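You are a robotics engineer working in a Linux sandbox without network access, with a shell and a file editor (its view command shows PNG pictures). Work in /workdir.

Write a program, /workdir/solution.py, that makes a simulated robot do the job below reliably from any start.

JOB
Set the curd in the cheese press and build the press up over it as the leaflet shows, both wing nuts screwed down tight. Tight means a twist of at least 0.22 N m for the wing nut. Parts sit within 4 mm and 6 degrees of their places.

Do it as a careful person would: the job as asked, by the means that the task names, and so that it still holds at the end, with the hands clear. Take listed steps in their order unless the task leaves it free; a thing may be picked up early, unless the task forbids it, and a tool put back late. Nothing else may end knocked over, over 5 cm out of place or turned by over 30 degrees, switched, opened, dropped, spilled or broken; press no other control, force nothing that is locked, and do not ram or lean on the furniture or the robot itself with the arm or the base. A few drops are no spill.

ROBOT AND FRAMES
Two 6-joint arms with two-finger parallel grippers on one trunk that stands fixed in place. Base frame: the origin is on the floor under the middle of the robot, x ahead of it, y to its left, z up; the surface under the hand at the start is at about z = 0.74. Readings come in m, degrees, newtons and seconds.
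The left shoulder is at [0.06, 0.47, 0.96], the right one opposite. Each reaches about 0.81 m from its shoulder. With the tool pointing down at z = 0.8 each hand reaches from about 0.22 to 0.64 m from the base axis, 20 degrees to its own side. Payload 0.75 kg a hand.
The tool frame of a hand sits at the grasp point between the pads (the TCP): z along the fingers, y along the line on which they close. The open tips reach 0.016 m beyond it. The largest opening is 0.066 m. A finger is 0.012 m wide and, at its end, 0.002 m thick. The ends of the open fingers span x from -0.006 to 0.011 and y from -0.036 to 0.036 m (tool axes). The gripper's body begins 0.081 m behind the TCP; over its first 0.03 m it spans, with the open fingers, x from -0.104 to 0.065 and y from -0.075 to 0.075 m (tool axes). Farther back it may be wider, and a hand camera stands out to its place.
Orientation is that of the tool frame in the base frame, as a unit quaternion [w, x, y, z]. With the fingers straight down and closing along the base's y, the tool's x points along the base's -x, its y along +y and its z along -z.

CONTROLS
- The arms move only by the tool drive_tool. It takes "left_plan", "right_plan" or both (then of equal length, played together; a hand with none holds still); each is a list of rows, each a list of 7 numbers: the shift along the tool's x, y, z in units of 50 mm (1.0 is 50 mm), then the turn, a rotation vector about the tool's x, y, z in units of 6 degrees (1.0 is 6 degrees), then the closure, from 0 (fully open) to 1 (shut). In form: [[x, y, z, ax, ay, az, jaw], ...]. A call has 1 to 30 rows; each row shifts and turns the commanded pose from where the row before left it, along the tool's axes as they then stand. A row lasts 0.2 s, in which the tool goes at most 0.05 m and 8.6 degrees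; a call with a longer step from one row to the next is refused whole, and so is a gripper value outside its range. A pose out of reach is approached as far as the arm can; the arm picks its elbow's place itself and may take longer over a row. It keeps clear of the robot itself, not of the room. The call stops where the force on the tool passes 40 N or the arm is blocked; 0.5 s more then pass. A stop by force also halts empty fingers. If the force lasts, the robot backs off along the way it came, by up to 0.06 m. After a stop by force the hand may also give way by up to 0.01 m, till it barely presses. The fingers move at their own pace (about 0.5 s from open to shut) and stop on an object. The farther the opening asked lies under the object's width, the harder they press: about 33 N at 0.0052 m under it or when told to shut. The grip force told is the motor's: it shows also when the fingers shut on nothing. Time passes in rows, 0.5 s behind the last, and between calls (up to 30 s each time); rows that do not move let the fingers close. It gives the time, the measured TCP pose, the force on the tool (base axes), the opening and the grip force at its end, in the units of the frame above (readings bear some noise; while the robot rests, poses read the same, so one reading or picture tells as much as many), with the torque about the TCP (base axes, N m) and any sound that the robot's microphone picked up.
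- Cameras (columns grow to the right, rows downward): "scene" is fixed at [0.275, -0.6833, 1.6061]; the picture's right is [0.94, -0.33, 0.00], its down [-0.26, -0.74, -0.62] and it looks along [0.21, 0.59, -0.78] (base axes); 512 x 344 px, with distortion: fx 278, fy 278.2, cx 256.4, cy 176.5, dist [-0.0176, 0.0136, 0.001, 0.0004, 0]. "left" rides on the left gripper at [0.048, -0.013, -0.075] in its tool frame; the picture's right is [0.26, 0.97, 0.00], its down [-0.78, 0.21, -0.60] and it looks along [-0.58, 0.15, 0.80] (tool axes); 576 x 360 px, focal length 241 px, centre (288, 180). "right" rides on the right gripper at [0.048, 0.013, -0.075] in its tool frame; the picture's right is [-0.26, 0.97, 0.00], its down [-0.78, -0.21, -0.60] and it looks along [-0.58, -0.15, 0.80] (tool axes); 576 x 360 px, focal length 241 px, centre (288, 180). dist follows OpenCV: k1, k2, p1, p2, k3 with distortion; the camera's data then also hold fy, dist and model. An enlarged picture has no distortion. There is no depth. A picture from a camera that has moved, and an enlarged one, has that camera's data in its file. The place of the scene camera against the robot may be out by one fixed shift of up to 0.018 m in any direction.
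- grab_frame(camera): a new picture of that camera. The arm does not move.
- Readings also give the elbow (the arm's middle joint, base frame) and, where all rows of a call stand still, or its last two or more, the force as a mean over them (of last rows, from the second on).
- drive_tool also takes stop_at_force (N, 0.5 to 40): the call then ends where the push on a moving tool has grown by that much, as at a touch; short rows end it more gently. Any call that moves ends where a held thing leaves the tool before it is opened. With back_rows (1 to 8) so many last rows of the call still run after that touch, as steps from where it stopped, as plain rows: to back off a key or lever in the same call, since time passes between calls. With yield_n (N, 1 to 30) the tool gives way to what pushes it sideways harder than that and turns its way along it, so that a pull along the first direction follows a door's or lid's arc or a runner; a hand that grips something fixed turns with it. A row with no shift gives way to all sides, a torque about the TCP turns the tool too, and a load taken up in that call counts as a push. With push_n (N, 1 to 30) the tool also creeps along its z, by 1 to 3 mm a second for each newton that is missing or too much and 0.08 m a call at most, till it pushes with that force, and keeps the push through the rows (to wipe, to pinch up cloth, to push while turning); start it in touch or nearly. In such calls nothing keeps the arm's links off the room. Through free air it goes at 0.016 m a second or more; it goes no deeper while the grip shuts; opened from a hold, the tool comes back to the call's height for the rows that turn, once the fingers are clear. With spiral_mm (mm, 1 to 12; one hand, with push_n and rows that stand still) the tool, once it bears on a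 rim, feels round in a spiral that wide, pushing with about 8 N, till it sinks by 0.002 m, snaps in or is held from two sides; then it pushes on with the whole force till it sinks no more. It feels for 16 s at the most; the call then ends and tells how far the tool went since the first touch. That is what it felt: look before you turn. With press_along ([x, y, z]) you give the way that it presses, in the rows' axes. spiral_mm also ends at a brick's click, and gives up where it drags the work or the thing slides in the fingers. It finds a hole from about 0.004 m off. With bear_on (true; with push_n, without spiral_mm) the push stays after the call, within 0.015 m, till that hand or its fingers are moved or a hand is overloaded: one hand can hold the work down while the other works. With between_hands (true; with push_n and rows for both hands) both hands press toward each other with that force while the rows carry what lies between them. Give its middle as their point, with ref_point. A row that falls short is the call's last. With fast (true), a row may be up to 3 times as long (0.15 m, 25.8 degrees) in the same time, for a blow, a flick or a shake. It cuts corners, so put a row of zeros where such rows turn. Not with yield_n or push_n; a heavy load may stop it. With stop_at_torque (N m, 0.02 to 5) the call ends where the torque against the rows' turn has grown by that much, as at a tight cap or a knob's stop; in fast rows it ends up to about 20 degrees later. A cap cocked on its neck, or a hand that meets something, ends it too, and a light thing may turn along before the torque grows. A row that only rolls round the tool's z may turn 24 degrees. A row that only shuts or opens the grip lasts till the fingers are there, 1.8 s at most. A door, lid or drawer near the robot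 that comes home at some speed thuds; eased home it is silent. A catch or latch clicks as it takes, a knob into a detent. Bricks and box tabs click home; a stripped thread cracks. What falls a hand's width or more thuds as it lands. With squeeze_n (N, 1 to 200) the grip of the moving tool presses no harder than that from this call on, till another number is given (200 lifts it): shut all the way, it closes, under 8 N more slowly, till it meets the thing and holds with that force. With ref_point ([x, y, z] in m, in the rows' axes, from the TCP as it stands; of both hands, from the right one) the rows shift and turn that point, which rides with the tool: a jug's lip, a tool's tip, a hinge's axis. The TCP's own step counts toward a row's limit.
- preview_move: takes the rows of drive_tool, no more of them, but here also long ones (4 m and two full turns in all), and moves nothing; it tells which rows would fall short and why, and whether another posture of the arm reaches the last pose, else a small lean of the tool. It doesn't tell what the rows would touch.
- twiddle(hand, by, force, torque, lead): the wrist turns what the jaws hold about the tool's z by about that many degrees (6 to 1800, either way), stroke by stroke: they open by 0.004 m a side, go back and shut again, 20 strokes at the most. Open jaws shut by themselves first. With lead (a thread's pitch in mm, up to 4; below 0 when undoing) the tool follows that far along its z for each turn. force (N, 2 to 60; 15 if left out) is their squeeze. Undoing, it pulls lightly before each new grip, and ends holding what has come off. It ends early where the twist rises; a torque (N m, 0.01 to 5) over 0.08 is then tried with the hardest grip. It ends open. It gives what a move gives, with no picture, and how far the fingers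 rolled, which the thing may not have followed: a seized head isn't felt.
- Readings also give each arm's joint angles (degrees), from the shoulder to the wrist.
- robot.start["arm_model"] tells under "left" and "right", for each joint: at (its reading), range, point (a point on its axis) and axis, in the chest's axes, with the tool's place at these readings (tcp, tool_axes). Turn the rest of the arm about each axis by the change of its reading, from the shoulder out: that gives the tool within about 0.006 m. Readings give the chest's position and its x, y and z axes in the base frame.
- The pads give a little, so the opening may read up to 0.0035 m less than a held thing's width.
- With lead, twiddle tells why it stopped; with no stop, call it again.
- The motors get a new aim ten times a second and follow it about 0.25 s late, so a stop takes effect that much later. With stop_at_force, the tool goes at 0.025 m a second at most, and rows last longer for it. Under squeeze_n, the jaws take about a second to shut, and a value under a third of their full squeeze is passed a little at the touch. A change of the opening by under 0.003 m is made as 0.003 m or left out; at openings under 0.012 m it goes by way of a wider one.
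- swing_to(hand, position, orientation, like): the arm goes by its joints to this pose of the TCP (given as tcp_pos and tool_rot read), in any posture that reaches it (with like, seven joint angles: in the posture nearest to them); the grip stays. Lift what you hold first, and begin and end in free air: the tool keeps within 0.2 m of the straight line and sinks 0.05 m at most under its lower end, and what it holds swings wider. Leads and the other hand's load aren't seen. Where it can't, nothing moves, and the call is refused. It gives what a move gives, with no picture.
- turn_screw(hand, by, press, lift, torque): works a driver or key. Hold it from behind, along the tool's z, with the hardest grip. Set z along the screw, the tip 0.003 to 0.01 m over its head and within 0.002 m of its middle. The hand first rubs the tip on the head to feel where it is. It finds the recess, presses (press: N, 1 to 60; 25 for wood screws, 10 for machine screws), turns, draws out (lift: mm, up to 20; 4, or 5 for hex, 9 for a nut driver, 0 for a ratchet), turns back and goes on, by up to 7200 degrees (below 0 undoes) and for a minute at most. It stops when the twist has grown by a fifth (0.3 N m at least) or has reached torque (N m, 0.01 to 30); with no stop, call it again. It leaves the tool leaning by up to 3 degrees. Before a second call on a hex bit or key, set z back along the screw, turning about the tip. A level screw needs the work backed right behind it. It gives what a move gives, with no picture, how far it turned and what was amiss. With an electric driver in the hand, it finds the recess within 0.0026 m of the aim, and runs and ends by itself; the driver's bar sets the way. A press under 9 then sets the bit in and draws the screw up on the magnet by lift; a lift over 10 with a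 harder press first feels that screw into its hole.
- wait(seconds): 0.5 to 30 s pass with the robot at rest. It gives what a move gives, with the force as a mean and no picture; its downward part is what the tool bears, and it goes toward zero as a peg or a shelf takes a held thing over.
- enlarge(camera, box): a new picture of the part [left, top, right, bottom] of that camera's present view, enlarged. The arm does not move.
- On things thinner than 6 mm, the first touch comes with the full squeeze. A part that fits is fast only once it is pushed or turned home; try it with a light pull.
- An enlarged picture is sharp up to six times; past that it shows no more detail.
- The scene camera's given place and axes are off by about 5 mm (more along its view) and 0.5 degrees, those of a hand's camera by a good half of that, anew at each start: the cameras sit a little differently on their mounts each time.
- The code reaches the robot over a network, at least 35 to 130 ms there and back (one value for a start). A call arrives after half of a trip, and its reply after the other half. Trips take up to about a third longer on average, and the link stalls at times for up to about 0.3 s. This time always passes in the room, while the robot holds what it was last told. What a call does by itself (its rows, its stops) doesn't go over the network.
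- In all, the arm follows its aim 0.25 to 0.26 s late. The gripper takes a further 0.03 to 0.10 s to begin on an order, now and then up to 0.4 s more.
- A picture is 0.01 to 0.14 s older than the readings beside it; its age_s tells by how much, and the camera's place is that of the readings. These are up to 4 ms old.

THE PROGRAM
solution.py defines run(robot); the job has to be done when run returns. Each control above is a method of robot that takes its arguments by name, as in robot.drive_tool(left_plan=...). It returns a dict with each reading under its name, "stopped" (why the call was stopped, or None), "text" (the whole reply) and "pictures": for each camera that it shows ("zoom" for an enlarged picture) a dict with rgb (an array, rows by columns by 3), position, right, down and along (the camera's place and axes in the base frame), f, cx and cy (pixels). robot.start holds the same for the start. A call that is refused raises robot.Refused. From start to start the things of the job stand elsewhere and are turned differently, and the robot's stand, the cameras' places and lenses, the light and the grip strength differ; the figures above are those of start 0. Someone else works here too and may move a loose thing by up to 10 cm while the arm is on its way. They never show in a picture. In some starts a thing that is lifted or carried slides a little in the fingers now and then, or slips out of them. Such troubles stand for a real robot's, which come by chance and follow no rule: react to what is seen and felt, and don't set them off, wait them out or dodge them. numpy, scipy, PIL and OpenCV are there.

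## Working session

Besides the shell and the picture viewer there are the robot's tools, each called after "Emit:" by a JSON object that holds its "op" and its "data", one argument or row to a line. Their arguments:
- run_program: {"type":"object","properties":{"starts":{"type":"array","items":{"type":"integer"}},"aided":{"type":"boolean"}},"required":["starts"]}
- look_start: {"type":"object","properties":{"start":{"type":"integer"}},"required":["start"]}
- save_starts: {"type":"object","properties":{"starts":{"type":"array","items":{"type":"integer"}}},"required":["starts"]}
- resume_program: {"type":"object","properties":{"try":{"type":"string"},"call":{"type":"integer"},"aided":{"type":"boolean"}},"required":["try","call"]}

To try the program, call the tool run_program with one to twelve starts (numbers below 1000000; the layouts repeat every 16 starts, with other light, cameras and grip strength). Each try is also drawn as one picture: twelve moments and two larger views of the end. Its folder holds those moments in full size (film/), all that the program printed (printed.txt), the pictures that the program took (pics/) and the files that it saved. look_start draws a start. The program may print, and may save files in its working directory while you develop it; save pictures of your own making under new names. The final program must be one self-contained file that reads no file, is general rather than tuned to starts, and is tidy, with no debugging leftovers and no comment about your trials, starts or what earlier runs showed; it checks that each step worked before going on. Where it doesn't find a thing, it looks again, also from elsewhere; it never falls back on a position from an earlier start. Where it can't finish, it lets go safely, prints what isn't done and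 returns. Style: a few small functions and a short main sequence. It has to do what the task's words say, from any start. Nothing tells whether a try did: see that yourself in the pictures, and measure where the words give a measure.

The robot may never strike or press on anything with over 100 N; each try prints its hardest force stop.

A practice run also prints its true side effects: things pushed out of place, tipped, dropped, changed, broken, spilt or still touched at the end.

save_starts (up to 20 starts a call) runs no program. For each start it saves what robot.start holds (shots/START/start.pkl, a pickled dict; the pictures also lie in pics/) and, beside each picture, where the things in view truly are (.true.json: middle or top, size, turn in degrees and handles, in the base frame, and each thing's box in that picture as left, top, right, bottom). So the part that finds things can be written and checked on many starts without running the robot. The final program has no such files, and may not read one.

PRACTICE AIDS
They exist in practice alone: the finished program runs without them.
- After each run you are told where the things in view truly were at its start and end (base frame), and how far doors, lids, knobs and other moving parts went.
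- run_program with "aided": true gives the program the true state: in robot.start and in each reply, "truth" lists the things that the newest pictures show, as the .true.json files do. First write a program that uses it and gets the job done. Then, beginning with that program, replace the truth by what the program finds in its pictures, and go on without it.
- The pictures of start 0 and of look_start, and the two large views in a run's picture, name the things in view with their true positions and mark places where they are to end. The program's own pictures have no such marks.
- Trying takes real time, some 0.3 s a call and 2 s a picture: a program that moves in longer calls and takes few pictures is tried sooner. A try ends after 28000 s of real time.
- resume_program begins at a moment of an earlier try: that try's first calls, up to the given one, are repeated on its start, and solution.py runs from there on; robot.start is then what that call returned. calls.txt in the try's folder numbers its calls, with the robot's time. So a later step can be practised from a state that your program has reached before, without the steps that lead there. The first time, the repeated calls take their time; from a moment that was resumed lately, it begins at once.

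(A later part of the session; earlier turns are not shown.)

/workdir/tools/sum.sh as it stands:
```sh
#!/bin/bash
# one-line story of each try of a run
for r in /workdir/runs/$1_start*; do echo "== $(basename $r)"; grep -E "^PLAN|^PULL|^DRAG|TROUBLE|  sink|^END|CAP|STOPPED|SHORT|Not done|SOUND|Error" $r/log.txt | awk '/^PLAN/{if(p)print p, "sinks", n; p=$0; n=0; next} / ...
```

Emit:
{"op": "run_program", "data": {
  "starts": [112,113,116,119,124,127],
  "aided": false
}}

```text
start 112: the program ran to its end; ended at 2335 s after 1050 calls; force stops 0; side effects: none; picture: runs/050_start112/film.png
truly, at the start (base frame, m): press base middle [0.425, -0.034, 0.857], turned -95.0 degrees; whey dish middle [0.323, 0.253, 0.752], turned 163.0 degrees; curd hoop middle [0.631, 0.119, 0.777], turned -166.0 degrees; round follower middle [0.601, 0.397, 0.756], turned 79.0 degrees; pusher block middle [0.238, 0.01, 0.762], turned -37.0 degrees; cross bar middle [0.226, -0.338, 0.749], turned -80.0 degrees; coil spring middle [0.553, -0.181, 0.76], turned -81.0 degrees; coil spring middle [0.598, -0.303, 0.76], turned -8.0 degrees; cross bar middle [0.348, -0.36, 0.749], turned -85.0 degrees; brass washer middle [0.505, -0.347, 0.757], turned -73.0 degrees; brass washer middle [0.521, -0.4, 0.757], turned -73.0 degrees; wing nut middle [0.587, -0.033, 0.748], turned 37.0 degrees; wing nut middle [0.251, -0.112, 0.748], turned 26.0 degrees; press parts board middle [0.475, -0.335, 0.751], turned -73.0 degrees
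truly, at the end (base frame, m): press base middle [0.426, -0.034, 0.857], turned -95.0 degrees; whey dish middle [0.427, -0.035, 0.778], turned 81.0 degrees; curd hoop middle [0.428, -0.036, 0.807], turned -172.0 degrees; round follower middle [0.426, -0.035, 0.833], turned 28.0 degrees; pusher block middle [0.426, -0.035, 0.854], turned -152.0 degrees; cross bar middle [0.426, -0.035, 0.943], turned 85.0 degrees; coil spring middle [0.434, 0.06, 0.914], turned -117.0 degrees; coil spring middle [0.416, -0.13, 0.914], turned 16.0 degrees; cross bar middle [0.425, -0.035, 0.885], turned 84.0 degrees; brass washer middle [0.434, 0.06, 0.954], turned -105.0 degrees; brass washer middle [0.416, -0.129, 0.954], turned -50.0 degrees; wing nut middle [0.417, -0.129, 0.966], turned 162.0 degrees; wing nut middle [0.435, 0.06, 0.966], turned -17.0 degrees

start 113: the program ran to its end; ended at 2371 s after 1069 calls; force stops 0; side effects: none; picture: runs/050_start113/film.png
truly, at the start (base frame, m): press base middle [0.392, -0.069, 0.857], turned -86.0 degrees; whey dish middle [0.271, 0.181, 0.752], turned -89.0 degrees; curd hoop middle [0.587, 0.068, 0.777], turned 99.0 degrees; round follower middle [0.373, 0.335, 0.756], turned -43.0 degrees; pusher block middle [0.231, 0.355, 0.762], turned -173.0 degrees; cross bar middle [0.224, -0.275, 0.749], turned -93.0 degrees; coil spring middle [0.541, -0.06, 0.76], turned -9.0 degrees; coil spring middle [0.524, -0.023, 0.76], turned 0.0 degrees; cross bar middle [0.284, -0.36, 0.749], turned -89.0 degrees; brass washer middle [0.449, -0.36, 0.757], turned -84.0 degrees; brass washer middle [0.454, -0.415, 0.757], turned -84.0 degrees; wing nut middle [0.42, -0.496, 0.748], turned -109.0 degrees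; wing nut middle [0.381, -0.299, 0.756], turned 10.0 degrees; press parts board middle [0.422, -0.343, 0.751], turned -84.0 degrees; leaflet middle [0.69, -0.277, 0.873], turned -87.0 degrees
truly, at the end (base frame, m): press base middle [0.391, -0.069, 0.857], turned -86.0 degrees; whey dish middle [0.392, -0.069, 0.777], turned 157.0 degrees; curd hoop middle [0.392, -0.07, 0.807], turned 103.0 degrees; round follower middle [0.393, -0.07, 0.833], turned 48.0 degrees; pusher block middle [0.393, -0.07, 0.854], turned -82.0 degrees; cross bar middle [0.392, -0.069, 0.943], turned 94.0 degrees; coil spring middle [0.398, -0.164, 0.914], turned 100.0 degrees; coil spring middle [0.385, 0.026, 0.915], turned -51.0 degrees; cross bar middle [0.392, -0.069, 0.885], turned 94.0 degrees; brass washer middle [0.385, 0.025, 0.954], turned 70.0 degrees; brass washer middle [0.398, -0.163, 0.953], turned -50.0 degrees; wing nut middle [0.398, -0.163, 0.965], turned 26.0 degrees; wing nut middle [0.384, 0.026, 0.966], turned -26.0 degrees

start 116: the program ran to its end; ended at 2640 s after 1411 calls; force stops 0; side effects: none; picture: runs/050_start116/film.png
truly, at the start (base frame, m): press base middle [0.37, 0.042, 0.857], turned -92.0 degrees; whey dish middle [0.387, 0.283, 0.752], turned -108.0 degrees; curd hoop middle [0.699, 0.183, 0.777], turned 28.0 degrees; round follower middle [0.649, 0.397, 0.756], turned 118.0 degrees; pusher block middle [0.352, 0.422, 0.762], turned -2.0 degrees; cross bar middle [0.277, -0.291, 0.749], turned 85.0 degrees; coil spring middle [0.448, -0.34, 0.76], turned -82.0 degrees; coil spring middle [0.628, 0.024, 0.76], turned -82.0 degrees; cross bar middle [0.372, -0.235, 0.749], turned -75.0 degrees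; brass washer middle [0.584, -0.245, 0.757], turned -87.0 degrees; brass washer middle [0.587, -0.3, 0.757], turned -87.0 degrees; wing nut middle [0.449, -0.393, 0.748], turned 155.0 degrees; wing nut middle [0.5, -0.03, 0.748], turned -172.0 degrees; press parts board middle [0.558, -0.226, 0.751], turned -87.0 degrees
truly, at the end (base frame, m): press base middle [0.369, 0.042, 0.857], turned -92.0 degrees; whey dish middle [0.369, 0.041, 0.777], turned -140.0 degrees; curd hoop middle [0.369, 0.041, 0.807], turned 30.0 degrees; round follower middle [0.369, 0.041, 0.833], turned 56.0 degrees; pusher block middle [0.369, 0.041, 0.854], turned -34.0 degrees; cross bar middle [0.368, 0.042, 0.943], turned -92.0 degrees; coil spring middle [0.365, -0.053, 0.915], turned 65.0 degrees; coil spring middle [0.373, 0.137, 0.914], turned 21.0 degrees; cross bar middle [0.368, 0.042, 0.885], turned 88.0 degrees; brass washer middle [0.372, 0.137, 0.953], turned -120.0 degrees; brass washer middle [0.364, -0.053, 0.954], turned -29.0 degrees; wing nut middle [0.373, 0.137, 0.965], turned -115.0 degrees; wing nut middle [0.365, -0.053, 0.966], turned -137.0 degrees

start 119: the program ran to its end; ended at 2802 s after 1257 calls; force stops 0; side effects: none; picture: runs/050_start119/film.png
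truly, at the start (base frame, m): press base middle [0.465, 0.05, 0.857], turned -90.0 degrees; whey dish middle [0.344, 0.277, 0.752], turned 96.0 degrees; curd hoop middle [0.652, 0.079, 0.777], turned -15.0 degrees; round follower middle [0.446, 0.463, 0.756], turned 115.0 degrees; pusher block middle [0.301, 0.424, 0.762], turned -61.0 degrees; cross bar middle [0.306, -0.166, 0.749], turned 89.0 degrees; coil spring middle [0.496, -0.373, 0.76], turned -56.0 degrees; coil spring middle [0.607, -0.068, 0.76], turned 17.0 degrees; cross bar middle [0.383, -0.278, 0.749], turned -102.0 degrees; brass washer middle [0.553, -0.244, 0.757], turned -86.0 degrees; brass washer middle [0.557, -0.299, 0.757], turned -86.0 degrees; wing nut middle [0.524, -0.104, 0.748], turned 179.0 degrees; wing nut middle [0.589, -0.373, 0.748], turned -23.0 degrees; press parts board middle [0.527, -0.226, 0.751], turned -86.0 degrees
truly, at the end (base frame, m): press base middle [0.45, 0.056, 0.857], turned -89.0 degrees; whey dish middle [0.451, 0.056, 0.778], turned 62.0 degrees; curd hoop middle [0.451, 0.056, 0.807], turned 15.0 degrees; round follower middle [0.452, 0.056, 0.833], turned 77.0 degrees; pusher block middle [0.452, 0.055, 0.854], turned -166.0 degrees; cross bar middle [0.45, 0.056, 0.885], turned 90.0 degrees; coil spring middle [0.45, 0.151, 0.915], turned 112.0 degrees; cross bar middle [0.45, 0.055, 0.943], turned 91.0 degrees; brass washer middle [0.45, 0.15, 0.954], turned -117.0 degrees; brass washer middle [0.451, -0.039, 0.953], turned -38.0 degrees; wing nut middle [0.449, 0.151, 0.966], turned -135.0 degrees; wing nut middle [0.451, -0.039, 0.965], turned -116.0 degrees

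start 124: the program ran to its end; ended at 2628 s after 1249 calls; force stops 0; side effects: none; picture: runs/050_start124/film.png
truly, at the start (base frame, m): press base middle [0.548, 0.032, 0.857], turned 7.0 degrees; whey dish middle [0.28, 0.254, 0.752], turned -88.0 degrees; curd hoop middle [0.501, 0.22, 0.777], turned 18.0 degrees; round follower middle [0.416, 0.411, 0.756], turned -43.0 degrees; pusher block middle [0.23, 0.009, 0.762], turned -117.0 degrees; cross bar middle [0.396, -0.117, 0.749], turned -3.0 degrees; coil spring middle [0.466, -0.455, 0.76], turned 24.0 degrees; coil spring middle [0.559, -0.178, 0.76], turned 98.0 degrees; cross bar middle [0.317, -0.351, 0.749], turned 79.0 degrees; brass washer middle [0.49, -0.305, 0.757], turned -90.0 degrees; brass washer middle [0.49, -0.36, 0.757], turned -90.0 degrees; wing nut middle [0.327, 0.045, 0.748], turned 160.0 degrees; wing nut middle [0.407, -0.425, 0.748], turned 110.0 degrees; press parts board middle [0.465, -0.285, 0.751], turned -90.0 degrees; leaflet middle [0.711, -0.334, 0.873], turned -88.0 degrees
truly, at the end (base frame, m): press base middle [0.378, 0.181, 0.857], turned -29.0 degrees; whey dish middle [0.38, 0.181, 0.778], turned 106.0 degrees; curd hoop middle [0.381, 0.18, 0.807], turned -132.0 degrees; round follower middle [0.382, 0.179, 0.834], turned 45.0 degrees; pusher block middle [0.382, 0.179, 0.854], turned 10.0 degrees; cross bar middle [0.379, 0.182, 0.886], turned -29.0 degrees; coil spring middle [0.462, 0.136, 0.915], turned 116.0 degrees; coil spring middle [0.294, 0.227, 0.915], turned 23.0 degrees; cross bar middle [0.379, 0.181, 0.944], turned 151.0 degrees; brass washer middle [0.461, 0.135, 0.954], turned -120.0 degrees; brass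 washer middle [0.295, 0.172, 0.768], turned -14.0 degrees; wing nut middle [0.327, 0.045, 0.748], turned 160.0 degrees; wing nut middle [0.407, -0.425, 0.748], turned 110.0 degrees

start 127: the program ran to its end; ended at 2669 s after 1184 calls; force stops 0; side effects: none; picture: runs/050_start127/film.png
truly, at the start (base frame, m): press base middle [0.473, -0.001, 0.857], turned -94.0 degrees; whey dish middle [0.372, 0.24, 0.752], turned -81.0 degrees; curd hoop middle [0.688, 0.126, 0.777], turned -81.0 degrees; round follower middle [0.638, 0.302, 0.756], turned 177.0 degrees; pusher block middle [0.536, 0.501, 0.762], turned 128.0 degrees; cross bar middle [0.298, -0.19, 0.749], turned 81.0 degrees; coil spring middle [0.305, -0.008, 0.76], turned -39.0 degrees; coil spring middle [0.6, -0.041, 0.76], turned -48.0 degrees; cross bar middle [0.399, -0.312, 0.749], turned -83.0 degrees; brass washer middle [0.545, -0.308, 0.757], turned -81.0 degrees; brass washer middle [0.554, -0.363, 0.757], turned -81.0 degrees; wing nut middle [0.476, -0.315, 0.756], turned -105.0 degrees; press parts board middle [0.517, -0.292, 0.751], turned -81.0 degrees
truly, at the end (base frame, m): press base middle [0.465, -0.002, 0.857], turned -99.0 degrees; whey dish middle [0.467, -0.002, 0.778], turned -166.0 degrees; curd hoop middle [0.467, -0.001, 0.807], turned -75.0 degrees; round follower middle [0.467, 0.001, 0.833], turned 121.0 degrees; pusher block middle [0.467, 0.001, 0.854], turned 59.0 degrees; cross bar middle [0.464, -0.002, 0.885], turned -99.0 degrees; coil spring middle [0.48, 0.092, 0.915], turned 87.0 degrees; coil spring middle [0.45, -0.095, 0.914], turned -1.0 degrees; cross bar middle [0.465, -0.002, 0.943], turned 81.0 degrees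; brass washer middle [0.48, 0.092, 0.954], turned -136.0 degrees; brass washer middle [0.45, -0.095, 0.953], turned -62.0 degrees; wing nut middle [0.45, -0.095, 0.965], turned -50.0 degrees; wing nut middle [0.479, 0.092, 0.966], turned -28.0 degrees
```

```bash
cd /workdir
tools/sum.sh 050 | fold -w 220
```

```text
== 050_start112
dish l0 2;hoop l30 1;follower l20 5;block r10 4;bar r20 21;spring r40 10;spring r0 11;DRAG;!the bar lies where no hand can take it to its place @535;bar r20 8;washer r40 2;washer r0 2;nut r74 via 0;nut r80 1;nut r90 2; S
TOP@1003 the torque grew by; STOP@1005 the held thing lef; STOP@1024 the torque grew by; STOP@1026 the held thing lef; STOP@1042 the torque grew by; STOP@1044 the held thing lef;END [1050] t 2852;

== 050_start113
dish l10 1;hoop l20 1;follower l20 4;block l20 3;bar r10 11;spring l30 13;spring r20 9;DRAG;!the bar lies where no hand can take it to its place @504;bar r10 0; STOP@529 the held thing lef;!the bar slipped out of the fin
gers @529;bar r10 7;washer r20 2;washer r0 2;nut r80 0;!the nut was missed by the fingers @669;nut r30 2;nut r80 3; STOP@1013 the torque grew by; STOP@1035 the held thing lef; STOP@1044 the torque grew by; STOP@1063 the 
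torque grew by; STOP@1065 the held thing lef;END [1069] t 2855;

== 050_start116
dish l0 2;hoop l30 9;follower l10 3;block l0 3;bar r20 30;spring l50 22;spring r10 12;bar r20 27;washer r40 2;washer r0 4;nut r90 via 0;nut r80 30;nut r90 2; STOP@1351 the held thing lef; STOP@1357 the torque grew by; ST
OP@1359 the held thing lef; STOP@1379 the held thing lef; STOP@1386 the torque grew by; STOP@1405 the torque grew by; STOP@1407 the held thing lef;END [1411] t 3260;

== 050_start119
dish l0 6;hoop l40 2;follower l10 0; STOP@278 the held thing lef;!the follower slipped out of the fingers @278;follower l10 5;block l10 3;bar l20 7;spring r40 via 0;spring l10 10;spring r20 10;bar r40 0;!the base is not 
where it was @556;bar r40 9;washer r50 1;washer r20 1;nut r130 via 0;nut r90 via 0;nut l90 0; STOP@758 the held thing lef;!the nut slipped out of the fingers @758;nut l0 4;nut r90 17; STOP@1162 the torque grew by; STOP@1
191 the held thing lef; STOP@1202 the held thing lef; STOP@1208 the torque grew by; STOP@1209 the held thing lef; STOP@1228 the torque grew by; STOP@1229 the held thing lef; STOP@1248 the torque grew by; STOP@1252 the he
ld thing lef;END [1257] t 3386;

== 050_start124
dish l20 2;hoop l20 1;follower l30 5;PULL;PULL;PULL;PULL;block l0 3;bar r0 via 0;bar l10 0;!the bar is not where it was @449;bar r10 via 0;bar l0 21;spring r10 via 0;spring r10 via 0; STOP@602 the held thing lef;!the spr
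ing slipped out of the fingers @602;spring r60 27;!the spring is not to be seen on the press @735;spring l10 29;spring l0 0; STOP@861 the held thing lef;!the spring slipped out of the fingers @861;spring l0 8;bar r0 via 
0;bar l10 11;washer r50 4;washer r0 via 0;washer l0 0; STOP@1089 the held thing lef; SOUND@1089;!the washer slipped out of the fingers @1089;!the washer lies where no hand can take it to its place @1109;!the washer lies 
where no hand can take it to its place @1129;!the washer lies where no hand can take it to its place @1148;!the washer lies where no hand can take it to its place @1172;!the washer lies where no hand can take it to its p
lace @1197;!the washer lies where no hand can take it to its place @1221;!the washer lies where no hand can take it to its place @1247;Not done from fitting a washer on: the washer lies where no hand can take it to its p
lace.;END [1249] t 2818;

== 050_start127
dish l0 2;hoop l40 1;follower l20 3;block l20 3;bar r40 9;!the bar does not sit in its place @387;bar l30 2;!the bar does not sit in its place @415;bar l40 0;!the bar does not sit in its place @441;bar l30 1;spring l20 8
;spring r50 17;bar r40 7;washer r50 2;washer r10 2;nut r80 0;!the nut was missed by the fingers @721;nut r90 via 0;nut l80 2;nut r90 2; STOP@1115 the held thing lef; STOP@1121 the torque grew by; STOP@1145 the held thing
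 lef; STOP@1152 the torque grew by; STOP@1157 the held thing lef; STOP@1176 the torque grew by; STOP@1178 the held thing lef;END [1184] t 3158;
```

View /workdir/runs/050_start119/film.png

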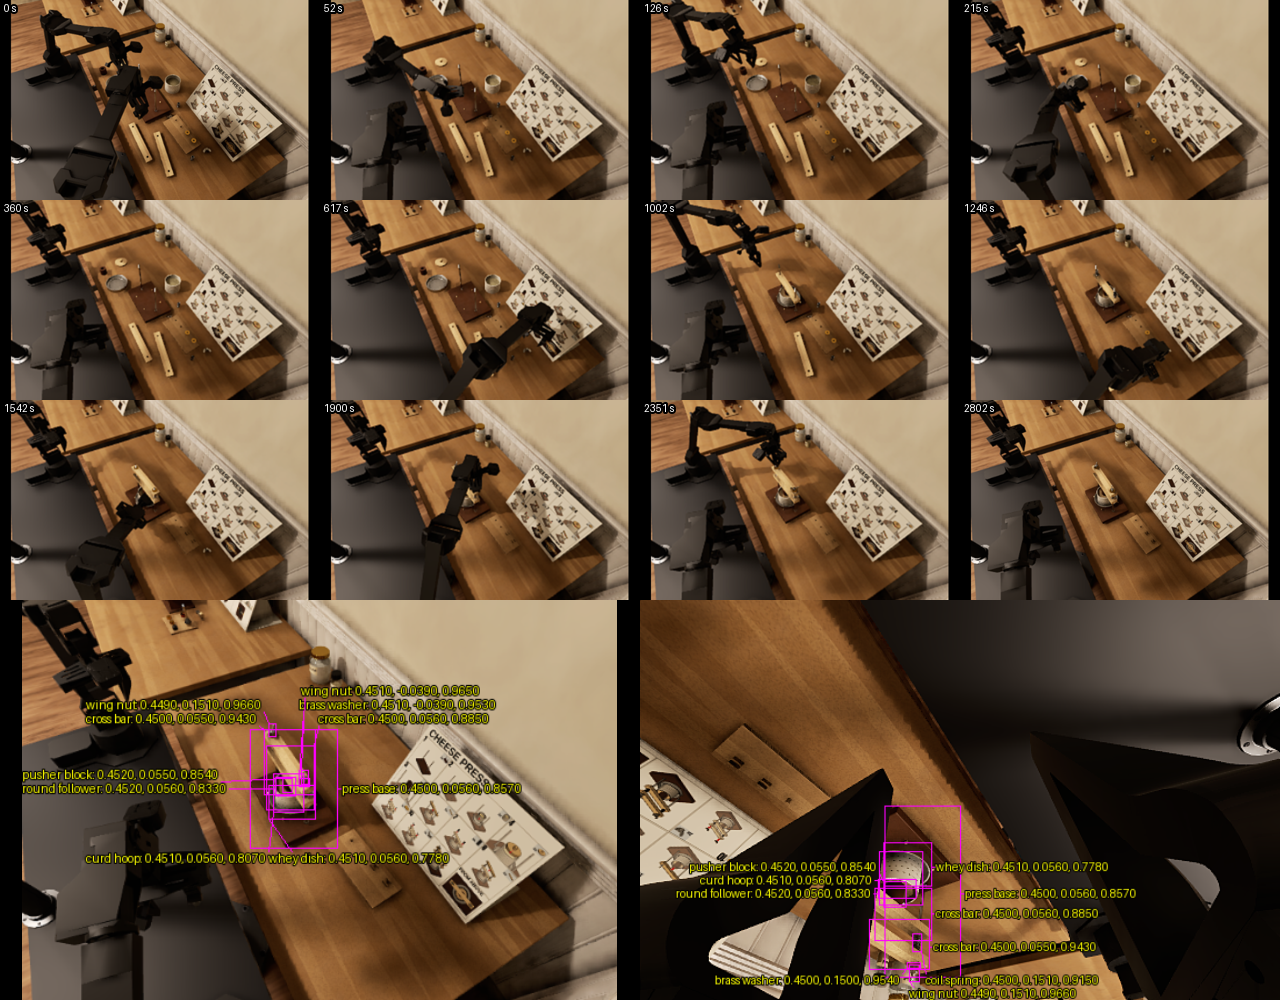

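```bash
cd /workdir; grep -n "" runs/050_start124/log.txt | sed -n '/washer l0\|PLAN washer/,$p' | tail -120 | cut -c1-210 | head -90; ls runs/050_start124/*.jpg | tail -12
```

```text
538:  o0 picked washer ['0.46(316,47,0)', '0.45(316,48,8)', '0.40(345,37,0)', '0.34(343,40,8)', '0.27(344,43,16)']
539:  o309 washer match 0.30 step [ 0.17 -1.55 -0.61  0.06  1.08 -0.  ] call 1124
540:  o0 picked washer ['0.42(345,39,6)', '0.25(346,36,4)', '0.24(316,45,-0)', '0.17(345,42,-1)', '0.12(333,53,8)']
541:  o0 picked spring ['0.13(317,53,-1)', '0.10(358,53,-0)', '0.05(256,96,5)', '0.03(338,44,-0)', '0.03(369,65,0)']
542:  o0 picked nut ['0.18(359,41,10)', '0.17(340,36,10)', '0.17(343,45,11)', '0.16(333,33,7)', '0.09(314,50,0)']
543:  close washer [316.  47.   2.] -> ['washer 0.93 [345.  39.   6.] tilt 52 yaw -42'] call 1124
544:  o311 nut match 0.12 step [-2.86 -1.09  0.21 -2.17 -3.39  1.18] call 1129
545:  o0 picked washer ['0.91(297,170,26)', '0.37(293,172,36)', '0.16(299,166,33)', '0.14(250,167,30)', '0.08(273,129,25)']
546:  o0 picked spring ['0.17(291,175,28)', '0.13(240,160,29)', '0.11(303,148,24)', '0.08(288,229,25)', '0.07(286,119,33)']
547:  o0 picked nut ['0.17(241,151,33)', '0.15(242,151,40)', '0.14(247,136,-0)', '0.13(240,150,37)', '0.13(236,149,32)']
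548:  close nut [295. 170.  35.] -> ['washer 2.01 [297. 170.  25.] tilt 0 yaw 144'] call 1129
549:SURVEY [('leaflet', '[ 704. -344.    0.] tilt 0 yaw -88'), ('board', '[ 461. -291.    0.] tilt 0 yaw -91'), ('nut', '[325.  33.   8.] tilt 91 yaw -102'), ('nut', '[ 393. -434.    8.] tilt 90 yaw 9'), ('wash
550:TROUBLE the washer lies where no hand can take it to its place call 1129 in ['persist', 'fit_part', 'plan_step', 'lost']
551:  o313 base match 0.74 step [-0.29  0.11  0.32 -0.08  0.05 -0.03] call 1134
552:  o0 picked base ['0.73(381,178,0)', '0.33(361,190,0)', '0.31(403,167,0)', '0.29(347,198,0)', '0.20(288,231,1)']
553:  close base [381. 178. 118.] -> ['base 2.12 [381. 178.   0.] tilt 0 yaw -29'] call 1134
554:  examined base True [381. 178.   0.] tilt 0 yaw -29 moved [-0.  0.  0.] call 1134
555:  o0 picked washer ['0.47(316,46,0)', '0.43(315,49,8)', '0.37(346,36,-0)', '0.28(316,50,16)', '0.28(346,37,8)']
556:  o315 washer match 0.28 step [ 0.19  0.46 -0.24 -0.12  0.74  0.  ] call 1144
557:  o0 picked washer ['0.28(316,46,-0)', '0.27(344,40,7)', '0.14(345,35,3)', '0.11(340,55,0)', '0.10(316,46,3)']
558:  o0 picked spring ['0.21(318,52,-0)', '0.14(333,43,4)', '0.10(335,57,-0)', '0.08(343,44,0)', '0.06(327,41,6)']
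559:  o0 picked nut ['0.15(323,54,11)', '0.15(323,38,21)', '0.13(320,59,16)', '0.10(317,54,1)', '0.09(342,40,1)']
560:  close washer [316.  46.   2.] -> ['spring 0.72 [318.  52.  -0.] tilt 0 yaw 0'] call 1144
561:  o317 nut match 0.08 step [ 2.63  4.44  0.08 -5.17  2.39  2.79] call 1148
562:  o0 picked washer ['0.89(297,170,26)', '0.35(296,170,31)', '0.21(300,166,34)', '0.10(250,170,29)', '0.10(273,128,24)']
563:  o0 picked spring ['0.11(241,162,31)', '0.09(284,118,31)', '0.08(303,149,26)', '0.06(247,165,26)', '0.04(278,188,24)']
564:  o0 picked nut ['0.15(242,161,44)', '0.14(241,154,39)', '0.12(239,158,34)', '0.12(243,162,36)', '0.08(299,168,22)']
565:  close nut [295. 170.  35.] -> ['washer 1.98 [297. 170.  25.] tilt 0 yaw 180'] call 1148
566:SURVEY [('leaflet', '[ 704. -344.    0.] tilt 0 yaw -88'), ('board', '[ 461. -291.    0.] tilt 0 yaw -91'), ('nut', '[325.  33.   8.] tilt 91 yaw -102'), ('nut', '[ 393. -434.    8.] tilt 90 yaw 9'), ('wash
567:TROUBLE the washer lies where no hand can take it to its place call 1148 in ['persist', 'fit_part', 'plan_step', 'lost']
568:  o319 base match 0.68 step [ 0.2  -0.49  0.32  0.18 -0.09 -0.06] call 1153
569:  o0 picked base ['0.69(381,177,0)', '0.38(373,182,-0)', '0.19(288,230,0)', '0.17(338,211,0)', '0.16(367,246,1)']
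570:  close base [381. 178. 118.] -> ['base 1.96 [381. 177.   0.] tilt 0 yaw 151'] call 1153
571:  examined base True [381. 177.   0.] tilt 0 yaw -29 moved [ 0. -1.  0.] call 1153
572:  o0 picked washer ['0.46(315,47,0)', '0.44(345,37,0)', '0.39(315,50,8)', '0.32(343,40,8)', '0.30(343,44,16)']
573:  o321 washer match 0.23 step [ 0.18 -0.76 -0.6   0.22  2.68  0.01] call 1163
574:  o0 picked washer ['0.35(343,39,5)', '0.28(344,41,4)', '0.24(316,46,-0)', '0.13(339,56,5)', '0.12(339,56,7)']
575:  o0 picked spring ['0.19(318,51,1)', '0.11(324,40,0)', '0.09(349,31,9)', '0.09(332,59,5)', '0.07(343,43,1)']
576:  o0 picked nut ['0.15(341,43,15)', '0.11(322,55,11)', '0.11(320,37,15)', '0.10(316,51,-0)', '0.09(320,58,14)']
577:  close washer [315.  47.   2.] -> ['washer 0.79 [343.  39.   5.] tilt 44 yaw -59'] call 1163
578:  o323 washer match 0.22 step [ 0.13  5.83 -1.33  0.08 -0.26 -0.  ] call 1168
579:  o0 picked washer ['0.22(315,46,-0)', '0.21(345,43,-1)', '0.20(345,37,8)', '0.16(343,40,4)', '0.15(346,35,-0)']
580:  o0 picked spring ['0.24(320,48,-2)', '0.22(343,38,0)', '0.13(360,77,34)', '0.09(363,16,9)', '0.08(369,81,30)']
581:  o0 picked nut ['0.27(338,28,15)', '0.23(331,21,15)', '0.22(330,21,9)', '0.21(339,32,10)', '0.19(359,40,10)']
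582:  close washer [345.  37.   2.] -> ['spring 0.82 [320.  48.  -2.] tilt 0 yaw -0'] call 1168
583:  o325 nut match 0.02 step [ 7.96  1.61 -1.44  1.19  2.83 -0.61] call 1172
584:  o0 picked washer ['0.85(297,170,27)', '0.49(297,169,31)', '0.13(264,106,8)', '0.11(268,99,0)', '0.09(320,102,32)']
585:  o0 picked spring ['0.17(293,171,24)', '0.10(300,166,26)', '0.09(319,109,31)', '0.05(298,147,26)', '0.03(308,105,-2)']
586:  o0 picked nut ['0.23(287,178,39)', '0.18(328,99,38)', '0.17(276,203,164)', '0.11(298,170,26)', '0.09(312,223,25)']
587:  close nut [295. 170.  35.] -> ['washer 1.89 [297. 170.  31.] tilt 0 yaw 156'] call 1172
588:SURVEY [('leaflet', '[ 704. -344.    0.] tilt 0 yaw -88'), ('board', '[ 461. -291.    0.] tilt 0 yaw -91'), ('nut', '[325.  33.   8.] tilt 91 yaw -102'), ('nut', '[ 393. -434.    8.] tilt 90 yaw 9'), ('wash
589:TROUBLE the washer lies where no hand can take it to its place call 1172 in ['persist', 'fit_part', 'plan_step', 'lost']
590:  o327 base match 0.71 step [ 0.15  0.54  0.49  0.12 -0.1   0.01] call 1178
591:  o0 picked base ['0.70(381,178,0)', '0.34(389,182,1)', '0.29(405,165,0)', '0.24(367,195,-1)', '0.20(453,138,-0)']
592:  close base [381. 177. 118.] -> ['base 2.02 [381. 178.   0.] tilt 0 yaw -29'] call 1178
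593:  examined base True [381. 178.   0.] tilt 0 yaw -29 moved [0. 1. 0.] call 1178
594:  o0 picked washer ['0.43(315,46,-0)', '0.42(345,36,-0)', '0.42(315,49,8)', '0.37(343,40,8)', '0.30(342,43,16)']
595:  o329 washer match 0.25 step [ 0.53  0.33 -0.37 -0.74  0.82 -0.  ] call 1188
596:  o0 picked washer ['0.24(316,46,-0)', '0.23(344,41,8)', '0.20(316,45,4)', '0.19(345,36,3)', '0.17(345,36,-0)']
597:  o0 picked spring ['0.09(315,50,0)', '0.08(341,41,-0)', '0.07(325,37,0)', '0.06(329,43,4)', '0.06(338,47,5)']
598:  o0 picked nut ['0.14(324,68,9)', '0.13(322,54,11)', '0.13(324,56,15)', '0.08(331,33,7)', '0.05(344,39,-0)']
599:  close washer [315.  46.   1.] -> ['washer 0.55 [316.  46.  -0.] tilt 0 yaw -0'] call 1188
600:  o331 washer match 0.23 step [ 0.11  7.33 -0.7   0.18  0.37 -0.  ] call 1192
601:  o0 picked washer ['0.30(345,41,8)', '0.22(345,43,-1)', '0.21(316,46,-1)', '0.19(317,45,3)', '0.18(344,41,4)']
602:  o0 picked spring ['0.17(342,36,-0)', '0.12(316,47,0)', '0.10(335,51,1)', '0.08(350,53,-1)', '0.06(331,46,6)']
603:  o0 picked nut ['0.14(338,54,8)', '0.13(336,29,14)', '0.10(341,36,7)', '0.10(323,39,20)', '0.07(358,28,0)']
604:  close washer [345.  36.   1.] -> ['washer 0.66 [345.  41.  13.] tilt 50 yaw -44'] call 1192
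605:  o333 nut match 0.10 step [ 0.91 -0.55 -0.71  0.33  0.1  -0.39] call 1197
606:  o0 picked washer ['0.90(297,169,27)', '0.37(296,170,31)', '0.22(300,165,34)', '0.12(250,168,30)', '0.07(239,153,0)']
607:  o0 picked spring ['0.11(293,177,30)', '0.10(239,156,31)', '0.10(284,117,31)', '0.09(282,126,34)', '0.07(301,146,25)']
608:  o0 picked nut ['0.20(256,136,9)', '0.18(246,154,34)', '0.16(242,151,38)', '0.15(245,150,37)', '0.13(236,148,32)']
609:  close nut [295. 170.  35.] -> ['washer 2.00 [297. 169.  25.] tilt 0 yaw 144'] call 1197
610:SURVEY [('leaflet', '[ 704. -344.    0.] tilt 0 yaw -88'), ('board', '[ 461. -291.    0.] tilt 0 yaw -91'), ('nut', '[325.  33.   8.] tilt 91 yaw -102'), ('nut', '[ 393. -434.    8.] tilt 90 yaw 9'), ('wash
611:TROUBLE the washer lies where no hand can take it to its place call 1197 in ['persist', 'fit_part', 'plan_step', 'lost']
612:  o335 base match 0.70 step [-0.08  0.29  0.2   0.03 -0.    0.11] call 1202
613:  o0 picked base ['0.67(381,178,0)', '0.67(382,178,0)', '0.22(441,145,-0)', '0.17(329,208,0)', '0.09(367,23,0)']
614:  close base [381. 178. 118.] -> ['base 1.99 [381. 178.   0.] tilt 0 yaw -29'] call 1202
615:  examined base True [381. 178.   0.] tilt 0 yaw -29 moved [-0.  0.  0.] call 1202
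616:  o0 picked washer ['0.43(345,36,0)', '0.42(315,46,0)', '0.37(316,49,8)', '0.35(344,40,8)', '0.25(344,43,16)']
617:  o337 washer match 0.15 step [ 0.36 -0.81  0.02  0.23  0.17  0.  ] call 1213
618:  o0 picked washer ['0.43(344,37,8)', '0.28(345,42,1)', '0.23(346,35,5)', '0.15(353,39,3)', '0.14(346,34,-0)']
619:  o0 picked spring ['0.32(342,35,-0)', '0.22(355,35,5)', '0.19(328,36,-0)', '0.17(321,44,0)', '0.16(337,52,-1)']
620:  o0 picked nut ['0.35(337,27,15)', '0.24(358,40,9)', '0.24(328,19,16)', '0.24(351,44,15)', '0.22(329,29,21)']
621:  close washer [345.  36.   2.] -> ['spring 1.11 [342.  35.  -0.] tilt 0 yaw 0'] call 1213
622:  o339 washer match 0.28 step [-0.27 -0.3  -0.37  0.09  0.55  0.01] call 1217
623:  o0 picked washer ['0.29(342,39,6)', '0.28(315,46,-1)', '0.12(344,35,4)', '0.12(339,56,-0)', '0.11(318,47,9)']
624:  o0 picked spring ['0.22(317,51,-0)', '0.13(331,45,5)', '0.12(321,43,-0)', '0.10(335,52,-0)', '0.09(342,44,0)']
625:  o0 picked nut ['0.12(325,48,15)', '0.10(322,55,11)', '0.10(320,39,15)', '0.10(316,50,-2)', '0.10(318,59,15)']
626:  close washer [315.  46.   2.] -> ['spring 0.75 [317.  51.  -0.] tilt 0 yaw -0'] call 1217
627:  o341 nut match 0.10 step [-0.6   1.49  0.4  -0.9  -0.92  1.73] call 1221
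runs/050_start124/o0338_washer.jpg
runs/050_start124/o0339_washer.jpg
runs/050_start124/o0340_nut.jpg
runs/050_start124/o0341_nut.jpg
runs/050_start124/o0342_base.jpg
runs/050_start124/o0343_base.jpg
runs/050_start124/o0344_washer.jpg
runs/050_start124/o0345_washer.jpg
runs/050_start124/o0346_washer.jpg
runs/050_start124/o0347_washer.jpg
runs/050_start124/o0348_nut.jpg
runs/050_start124/o0349_nut.jpg
```

```bash
cd /workdir; cat src/c_parts.py; cat tools/build.py; ls runs/050_start124/ck* | tail -4; sed -n '1100,1112p' runs/050_start124/calls.txt | cut -c1-160
```

```text
# ---------------------------------------------------------------- the parts and the hand (mm; a part's origin is at its foot)

ROD_X, ROD_TOP, PLATE_TOP = 95.7, 233.5, 25
PLATE = [box((-130, 130), (-85, 85), (3, PLATE_TOP)),
         *(Tube(7, PLATE_TOP, PLATE_TOP + 7, at=(x, 0), rims=(1,)) for x in (-ROD_X, ROD_X)),
         *(Tube(4, PLATE_TOP, PLATE_TOP + 6.5, at=at) for at in itertools.product((-53.4, 53.4), repeat=2))]
RODS = [[Tube(3.75, PLATE_TOP + 7, ROD_TOP - 23.5, at=(x, 0), rims=(1,)), Tube(4, ROD_TOP - 23.5, ROD_TOP - 1, at=(x, 0), rims=(1,)),
         Tube(3.2, ROD_TOP - 1, ROD_TOP, at=(x, 0), rims=(1,))] for x in (-ROD_X, ROD_X)]
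BASE = PLATE + RODS[0] + RODS[1]
WING = [(7.6, 1.4), (13.1, 3.1), (20.5, 11.8), (20.4, 19.3), (14.1, 20.3), (7.6, 11)]
SHAPES = {
    "base": BASE,
    "board": [box((-110, 110), (-50, 50), (0, 8)), *(Tube(3.5, 8, 22, at=(x, 20), rims=(1,)) for x in (-80, -30)),
              *(box((x - 8, x + 8), (17, 33), (8, 16)) for x in (20, 75))],
    "leaflet": [Block(*([(x, -96, 0), (x, 96, 0), (x, 56, 265)] for x in (-210, 210)))],
    "dish": [Tube(70, 0, 24, 66.3), Tube(54, 3, 9, 51.9, rims=(1,)), Tube(52.2, 3, 6.9, 49.9, rims=(1,)), Tube(67, 0.5, 4, rims=())],
    "hoop": [Tube(49, 0, 75, 46.4), Tube(46.7, 1, 74, 45.4, rims=(1,)), Tube(45, 1, 47, rims=(1,))],
    "follower": [Tube(44.5, 0, 12), Tube(10, 12, 30), Tube(8, 30, 32, rims=(1,))],
    "block": [Tube(21.6, 0, 45, 10.3)],
    "bar": [box((-118, 118), (-17, 17), (0, 18)), *(Tube(4.8, -0.05, 18.05, at=(x, 0)) for x in (-ROD_X, ROD_X))],
    "spring": [Tube(8.8, 2.8, 37.2, 5.5)],
    "washer": [Tube(13, 0, 3, 4.3)],
    "rod's end": [Tube(13, 213, 216), Tube(4, 216, ROD_TOP - 1, rims=(1,)), Tube(3.2, ROD_TOP - 1, ROD_TOP, rims=(1,))],
    "nut": [Tube(8.3, 0, 11, 4.2), *(Block(*([(x, side * y, z) for y, z in WING] for x in (-1.5, 1.5))) for side in (-1, 1))]}
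# Edges that help to tell a part from other things, though not to measure it.
MARKS = {"spring": [Tube(8.9, z, z + 0.01, rims=(1,)) for z in range(6, 36, 4)]}
PALM = [box((-25, 25), (-75, 75), (-100, -81)), box((-104, -30), (-23, 23), (-138, -95)), box((30, 68), (-28, 28), (-95, -65)),
        Tube(42, -200, -100)]


class Thing:
    """A part, or something that is only in the way."""

    def __init__(self, kind, pose, solids=None):
        self.kind, self.pose, self.solids = kind, pose, solids or SHAPES[kind]
        self.fitted, self.lost, self.margin = False, False, 0.0


# The robot keeps its arms somewhat away from its own stand.
STAND = Thing("stand", np.eye(4), [box((-400, 178), (-700, 700), (773, 835)), *(Tube(85, 835, 1000, at=(60, y)) for y in (-470, 470))])
STAND.margin = 0.012


def lost(thing, how="is not where it was"):
    thing.lost = True
    return Trouble(f"the {thing.kind} {how}")


@functools.cache
def edge_points(kind):
    return np.concatenate([points for solid in SHAPES[kind] for eye in (X, Y) for points, _ in solid.edges(eye, 3 * MM)])


@functools.cache
def outer_points(kind):
    """Points on a part's edges, about a centimetre apart."""
    return edge_points(kind)[np.unique((edge_points(kind) / (10 * MM)).round(), axis=0, return_index=True)[1]]


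@functools.cache
def skin_points(kind):
    """Points on a part's edges and across its underside."""
    low, high = bounds(SHAPES[kind])
    sole = np.array(list(itertools.product(*(np.arange(low[axis], high[axis], 12 * MM) for axis in (0, 1)), [low[2]])))
    return np.r_[outer_points(kind), sole[np.min([solid.distance(sole) for solid in SHAPES[kind]], axis=0) < 1.5 * MM]]


def points_on(thing):
    points = outer_points(thing.kind)
    return apply(thing.pose, points[np.linspace(0, len(points) - 1, min(len(points), 30)).astype(int)])


def middle_of(thing):
    return apply(thing.pose, np.mean(bounds(thing.solids), axis=0))


def corners_of(thing, margin=0.0):
    low, high = bounds(thing.solids)
    return apply(thing.pose, list(itertools.product(*zip(low - margin, high + margin))))


def without(things, *others):
    return [thing for thing in things if thing not in others]


def locate(thing, guesses, views, spread, tries=5):
    """The match and the pose of a thing that lies within about the spread of one of the guesses, most likely the first."""
    solids, views, fits = thing.solids, [view.of(thing) for view in views], []
    starts = [(score, pose, index) for index, guess in enumerate(guesses) for score, pose in scatter(solids, guess, views, spread)]
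    for _, pose, index in [(0, guesses[0], 0), *best(starts, tries)]:
        pose = refine(solids, pose, views, spread, guesses[index], (7, 5, 3, 2, 2))[0]
        strays = length(np.linalg.solve(spread, step_between(guesses[index], pose))) ** 2 + 5 * (index > 0)
        fits.append((match(solids, pose, views) - SURPRISE * strays, pose))
    pose = best(fits)[0][1]
    return math.sqrt(math.prod(max(match(edges, pose, views), 0) for edges in (solids, MARKS.get(thing.kind, solids)))), pose


def fingers(opening):
    """The fingers' tapered ends, in the tool frame."""
    tip = [(-1.3, 0, 16), (8.7, 0, 16), (8.7, 1.5, 16), (-1.3, 1.5, 16)]
    root = [(-21.5, 5.4, -45), (20.5, 6.3, -45), (21.1, 27.9, -45), (-21.5, 27.9, -45)]
    return [Block(*([(x, side * (opening / MM / 2 + y), z) for x, y, z in ring] for ring in (tip, root))) for side in (-1, 1)]


def knuckles(opening):
    """The fingers' thick rear parts."""
    return [box((-25, 32), sorted(side * (opening / MM / 2 + y) for y in (6, 27)), (-70, -44)) for side in (-1, 1)]


def camera_mount(side):
    """The hand camera's pose in the tool frame as it is built, before it is measured."""
    sign = 1 if side == "left" else -1
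    return shift(0.0484, -0.0129 * sign, -0.074) @ turn(Z, 90 - 14.84 * sign) @ turn(X, -36.64)


@functools.cache
def hand_balls(side):
    """Balls that fill the shut hand: middle in the tool frame, radius, and their share of the opening along y."""
    body = [(50, -13 if side == "left" else 13, -79, 20), (-6, 0, -125, 40), (0, 0, -165, 40), (-45, 0, -122, 25),
            *((x, y, z, 15) for x in (-70, -91) for y in (-10, 10) for z in (-109, -127)),
            *((x, y, -95, 15) for x in (-13, 13) for y in range(-63, 64, 18))]
    finger = [(x, 16, z, 12.5) for x in (-14, 3, 21) for z in (-52, -69)]
    for back in (0.8, 6, 12, 20, 30, 42, 55):
        radius = 0.75 + 0.17 * back
        edges = -1.3 - 0.33 * back + 0.7 * radius, 8.7 + 0.2 * back - 0.7 * radius
        finger += [(x, 0.1 * back + radius, 16 - back, radius) for x in edges]
    return np.array([(*np.array(ball) * MM, 0) for ball in body]
                    + [(*np.array(ball) * [1, sign, 1, 1] * MM, sign / 2) for ball in finger for sign in (-1, 1)])


FRAME, FOCAL = np.array([576, 360]), 241.3
import glob,sys,base64
args=[a for a in sys.argv[1:] if not a.endswith('.pkl')]; cks=[a for a in sys.argv[1:] if a.endswith('.pkl')]
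src=''.join(open(f).read() for f in sorted(glob.glob('/workdir/src/*.py')))
for f in args: src+='\n\n'+open(f).read()
if args: src+='\nCHECKPOINT=%r\n'%(base64.b64encode(open(cks[0],'rb').read()) if cks else None)
open('/workdir/solution.py','w').write(src); compile(src,'solution.py','exec'); print(len(src.splitlines()),'lines')
runs/050_start124/ck0973_mouth7.pkl
runs/050_start124/ck1008_step8.pkl
runs/050_start124/ck1030_mouth8.pkl
runs/050_start124/ck1052_step9.pkl
1100 2077.4 s drive_tool
1101 2077.5 s enlarge
1102 2079.2 s drive_tool
1103 2079.3 s enlarge
1104 2081.6 s drive_tool
1105 2081.7 s enlarge
1106 2089.6 s drive_tool
1107 2089.7 s enlarge
1108 2095.6 s drive_tool
1109 2095.7 s enlarge
1110 2110.3 s drive_tool
1111 2112.2 s drive_tool
1112 2112.3 s enlarge
```

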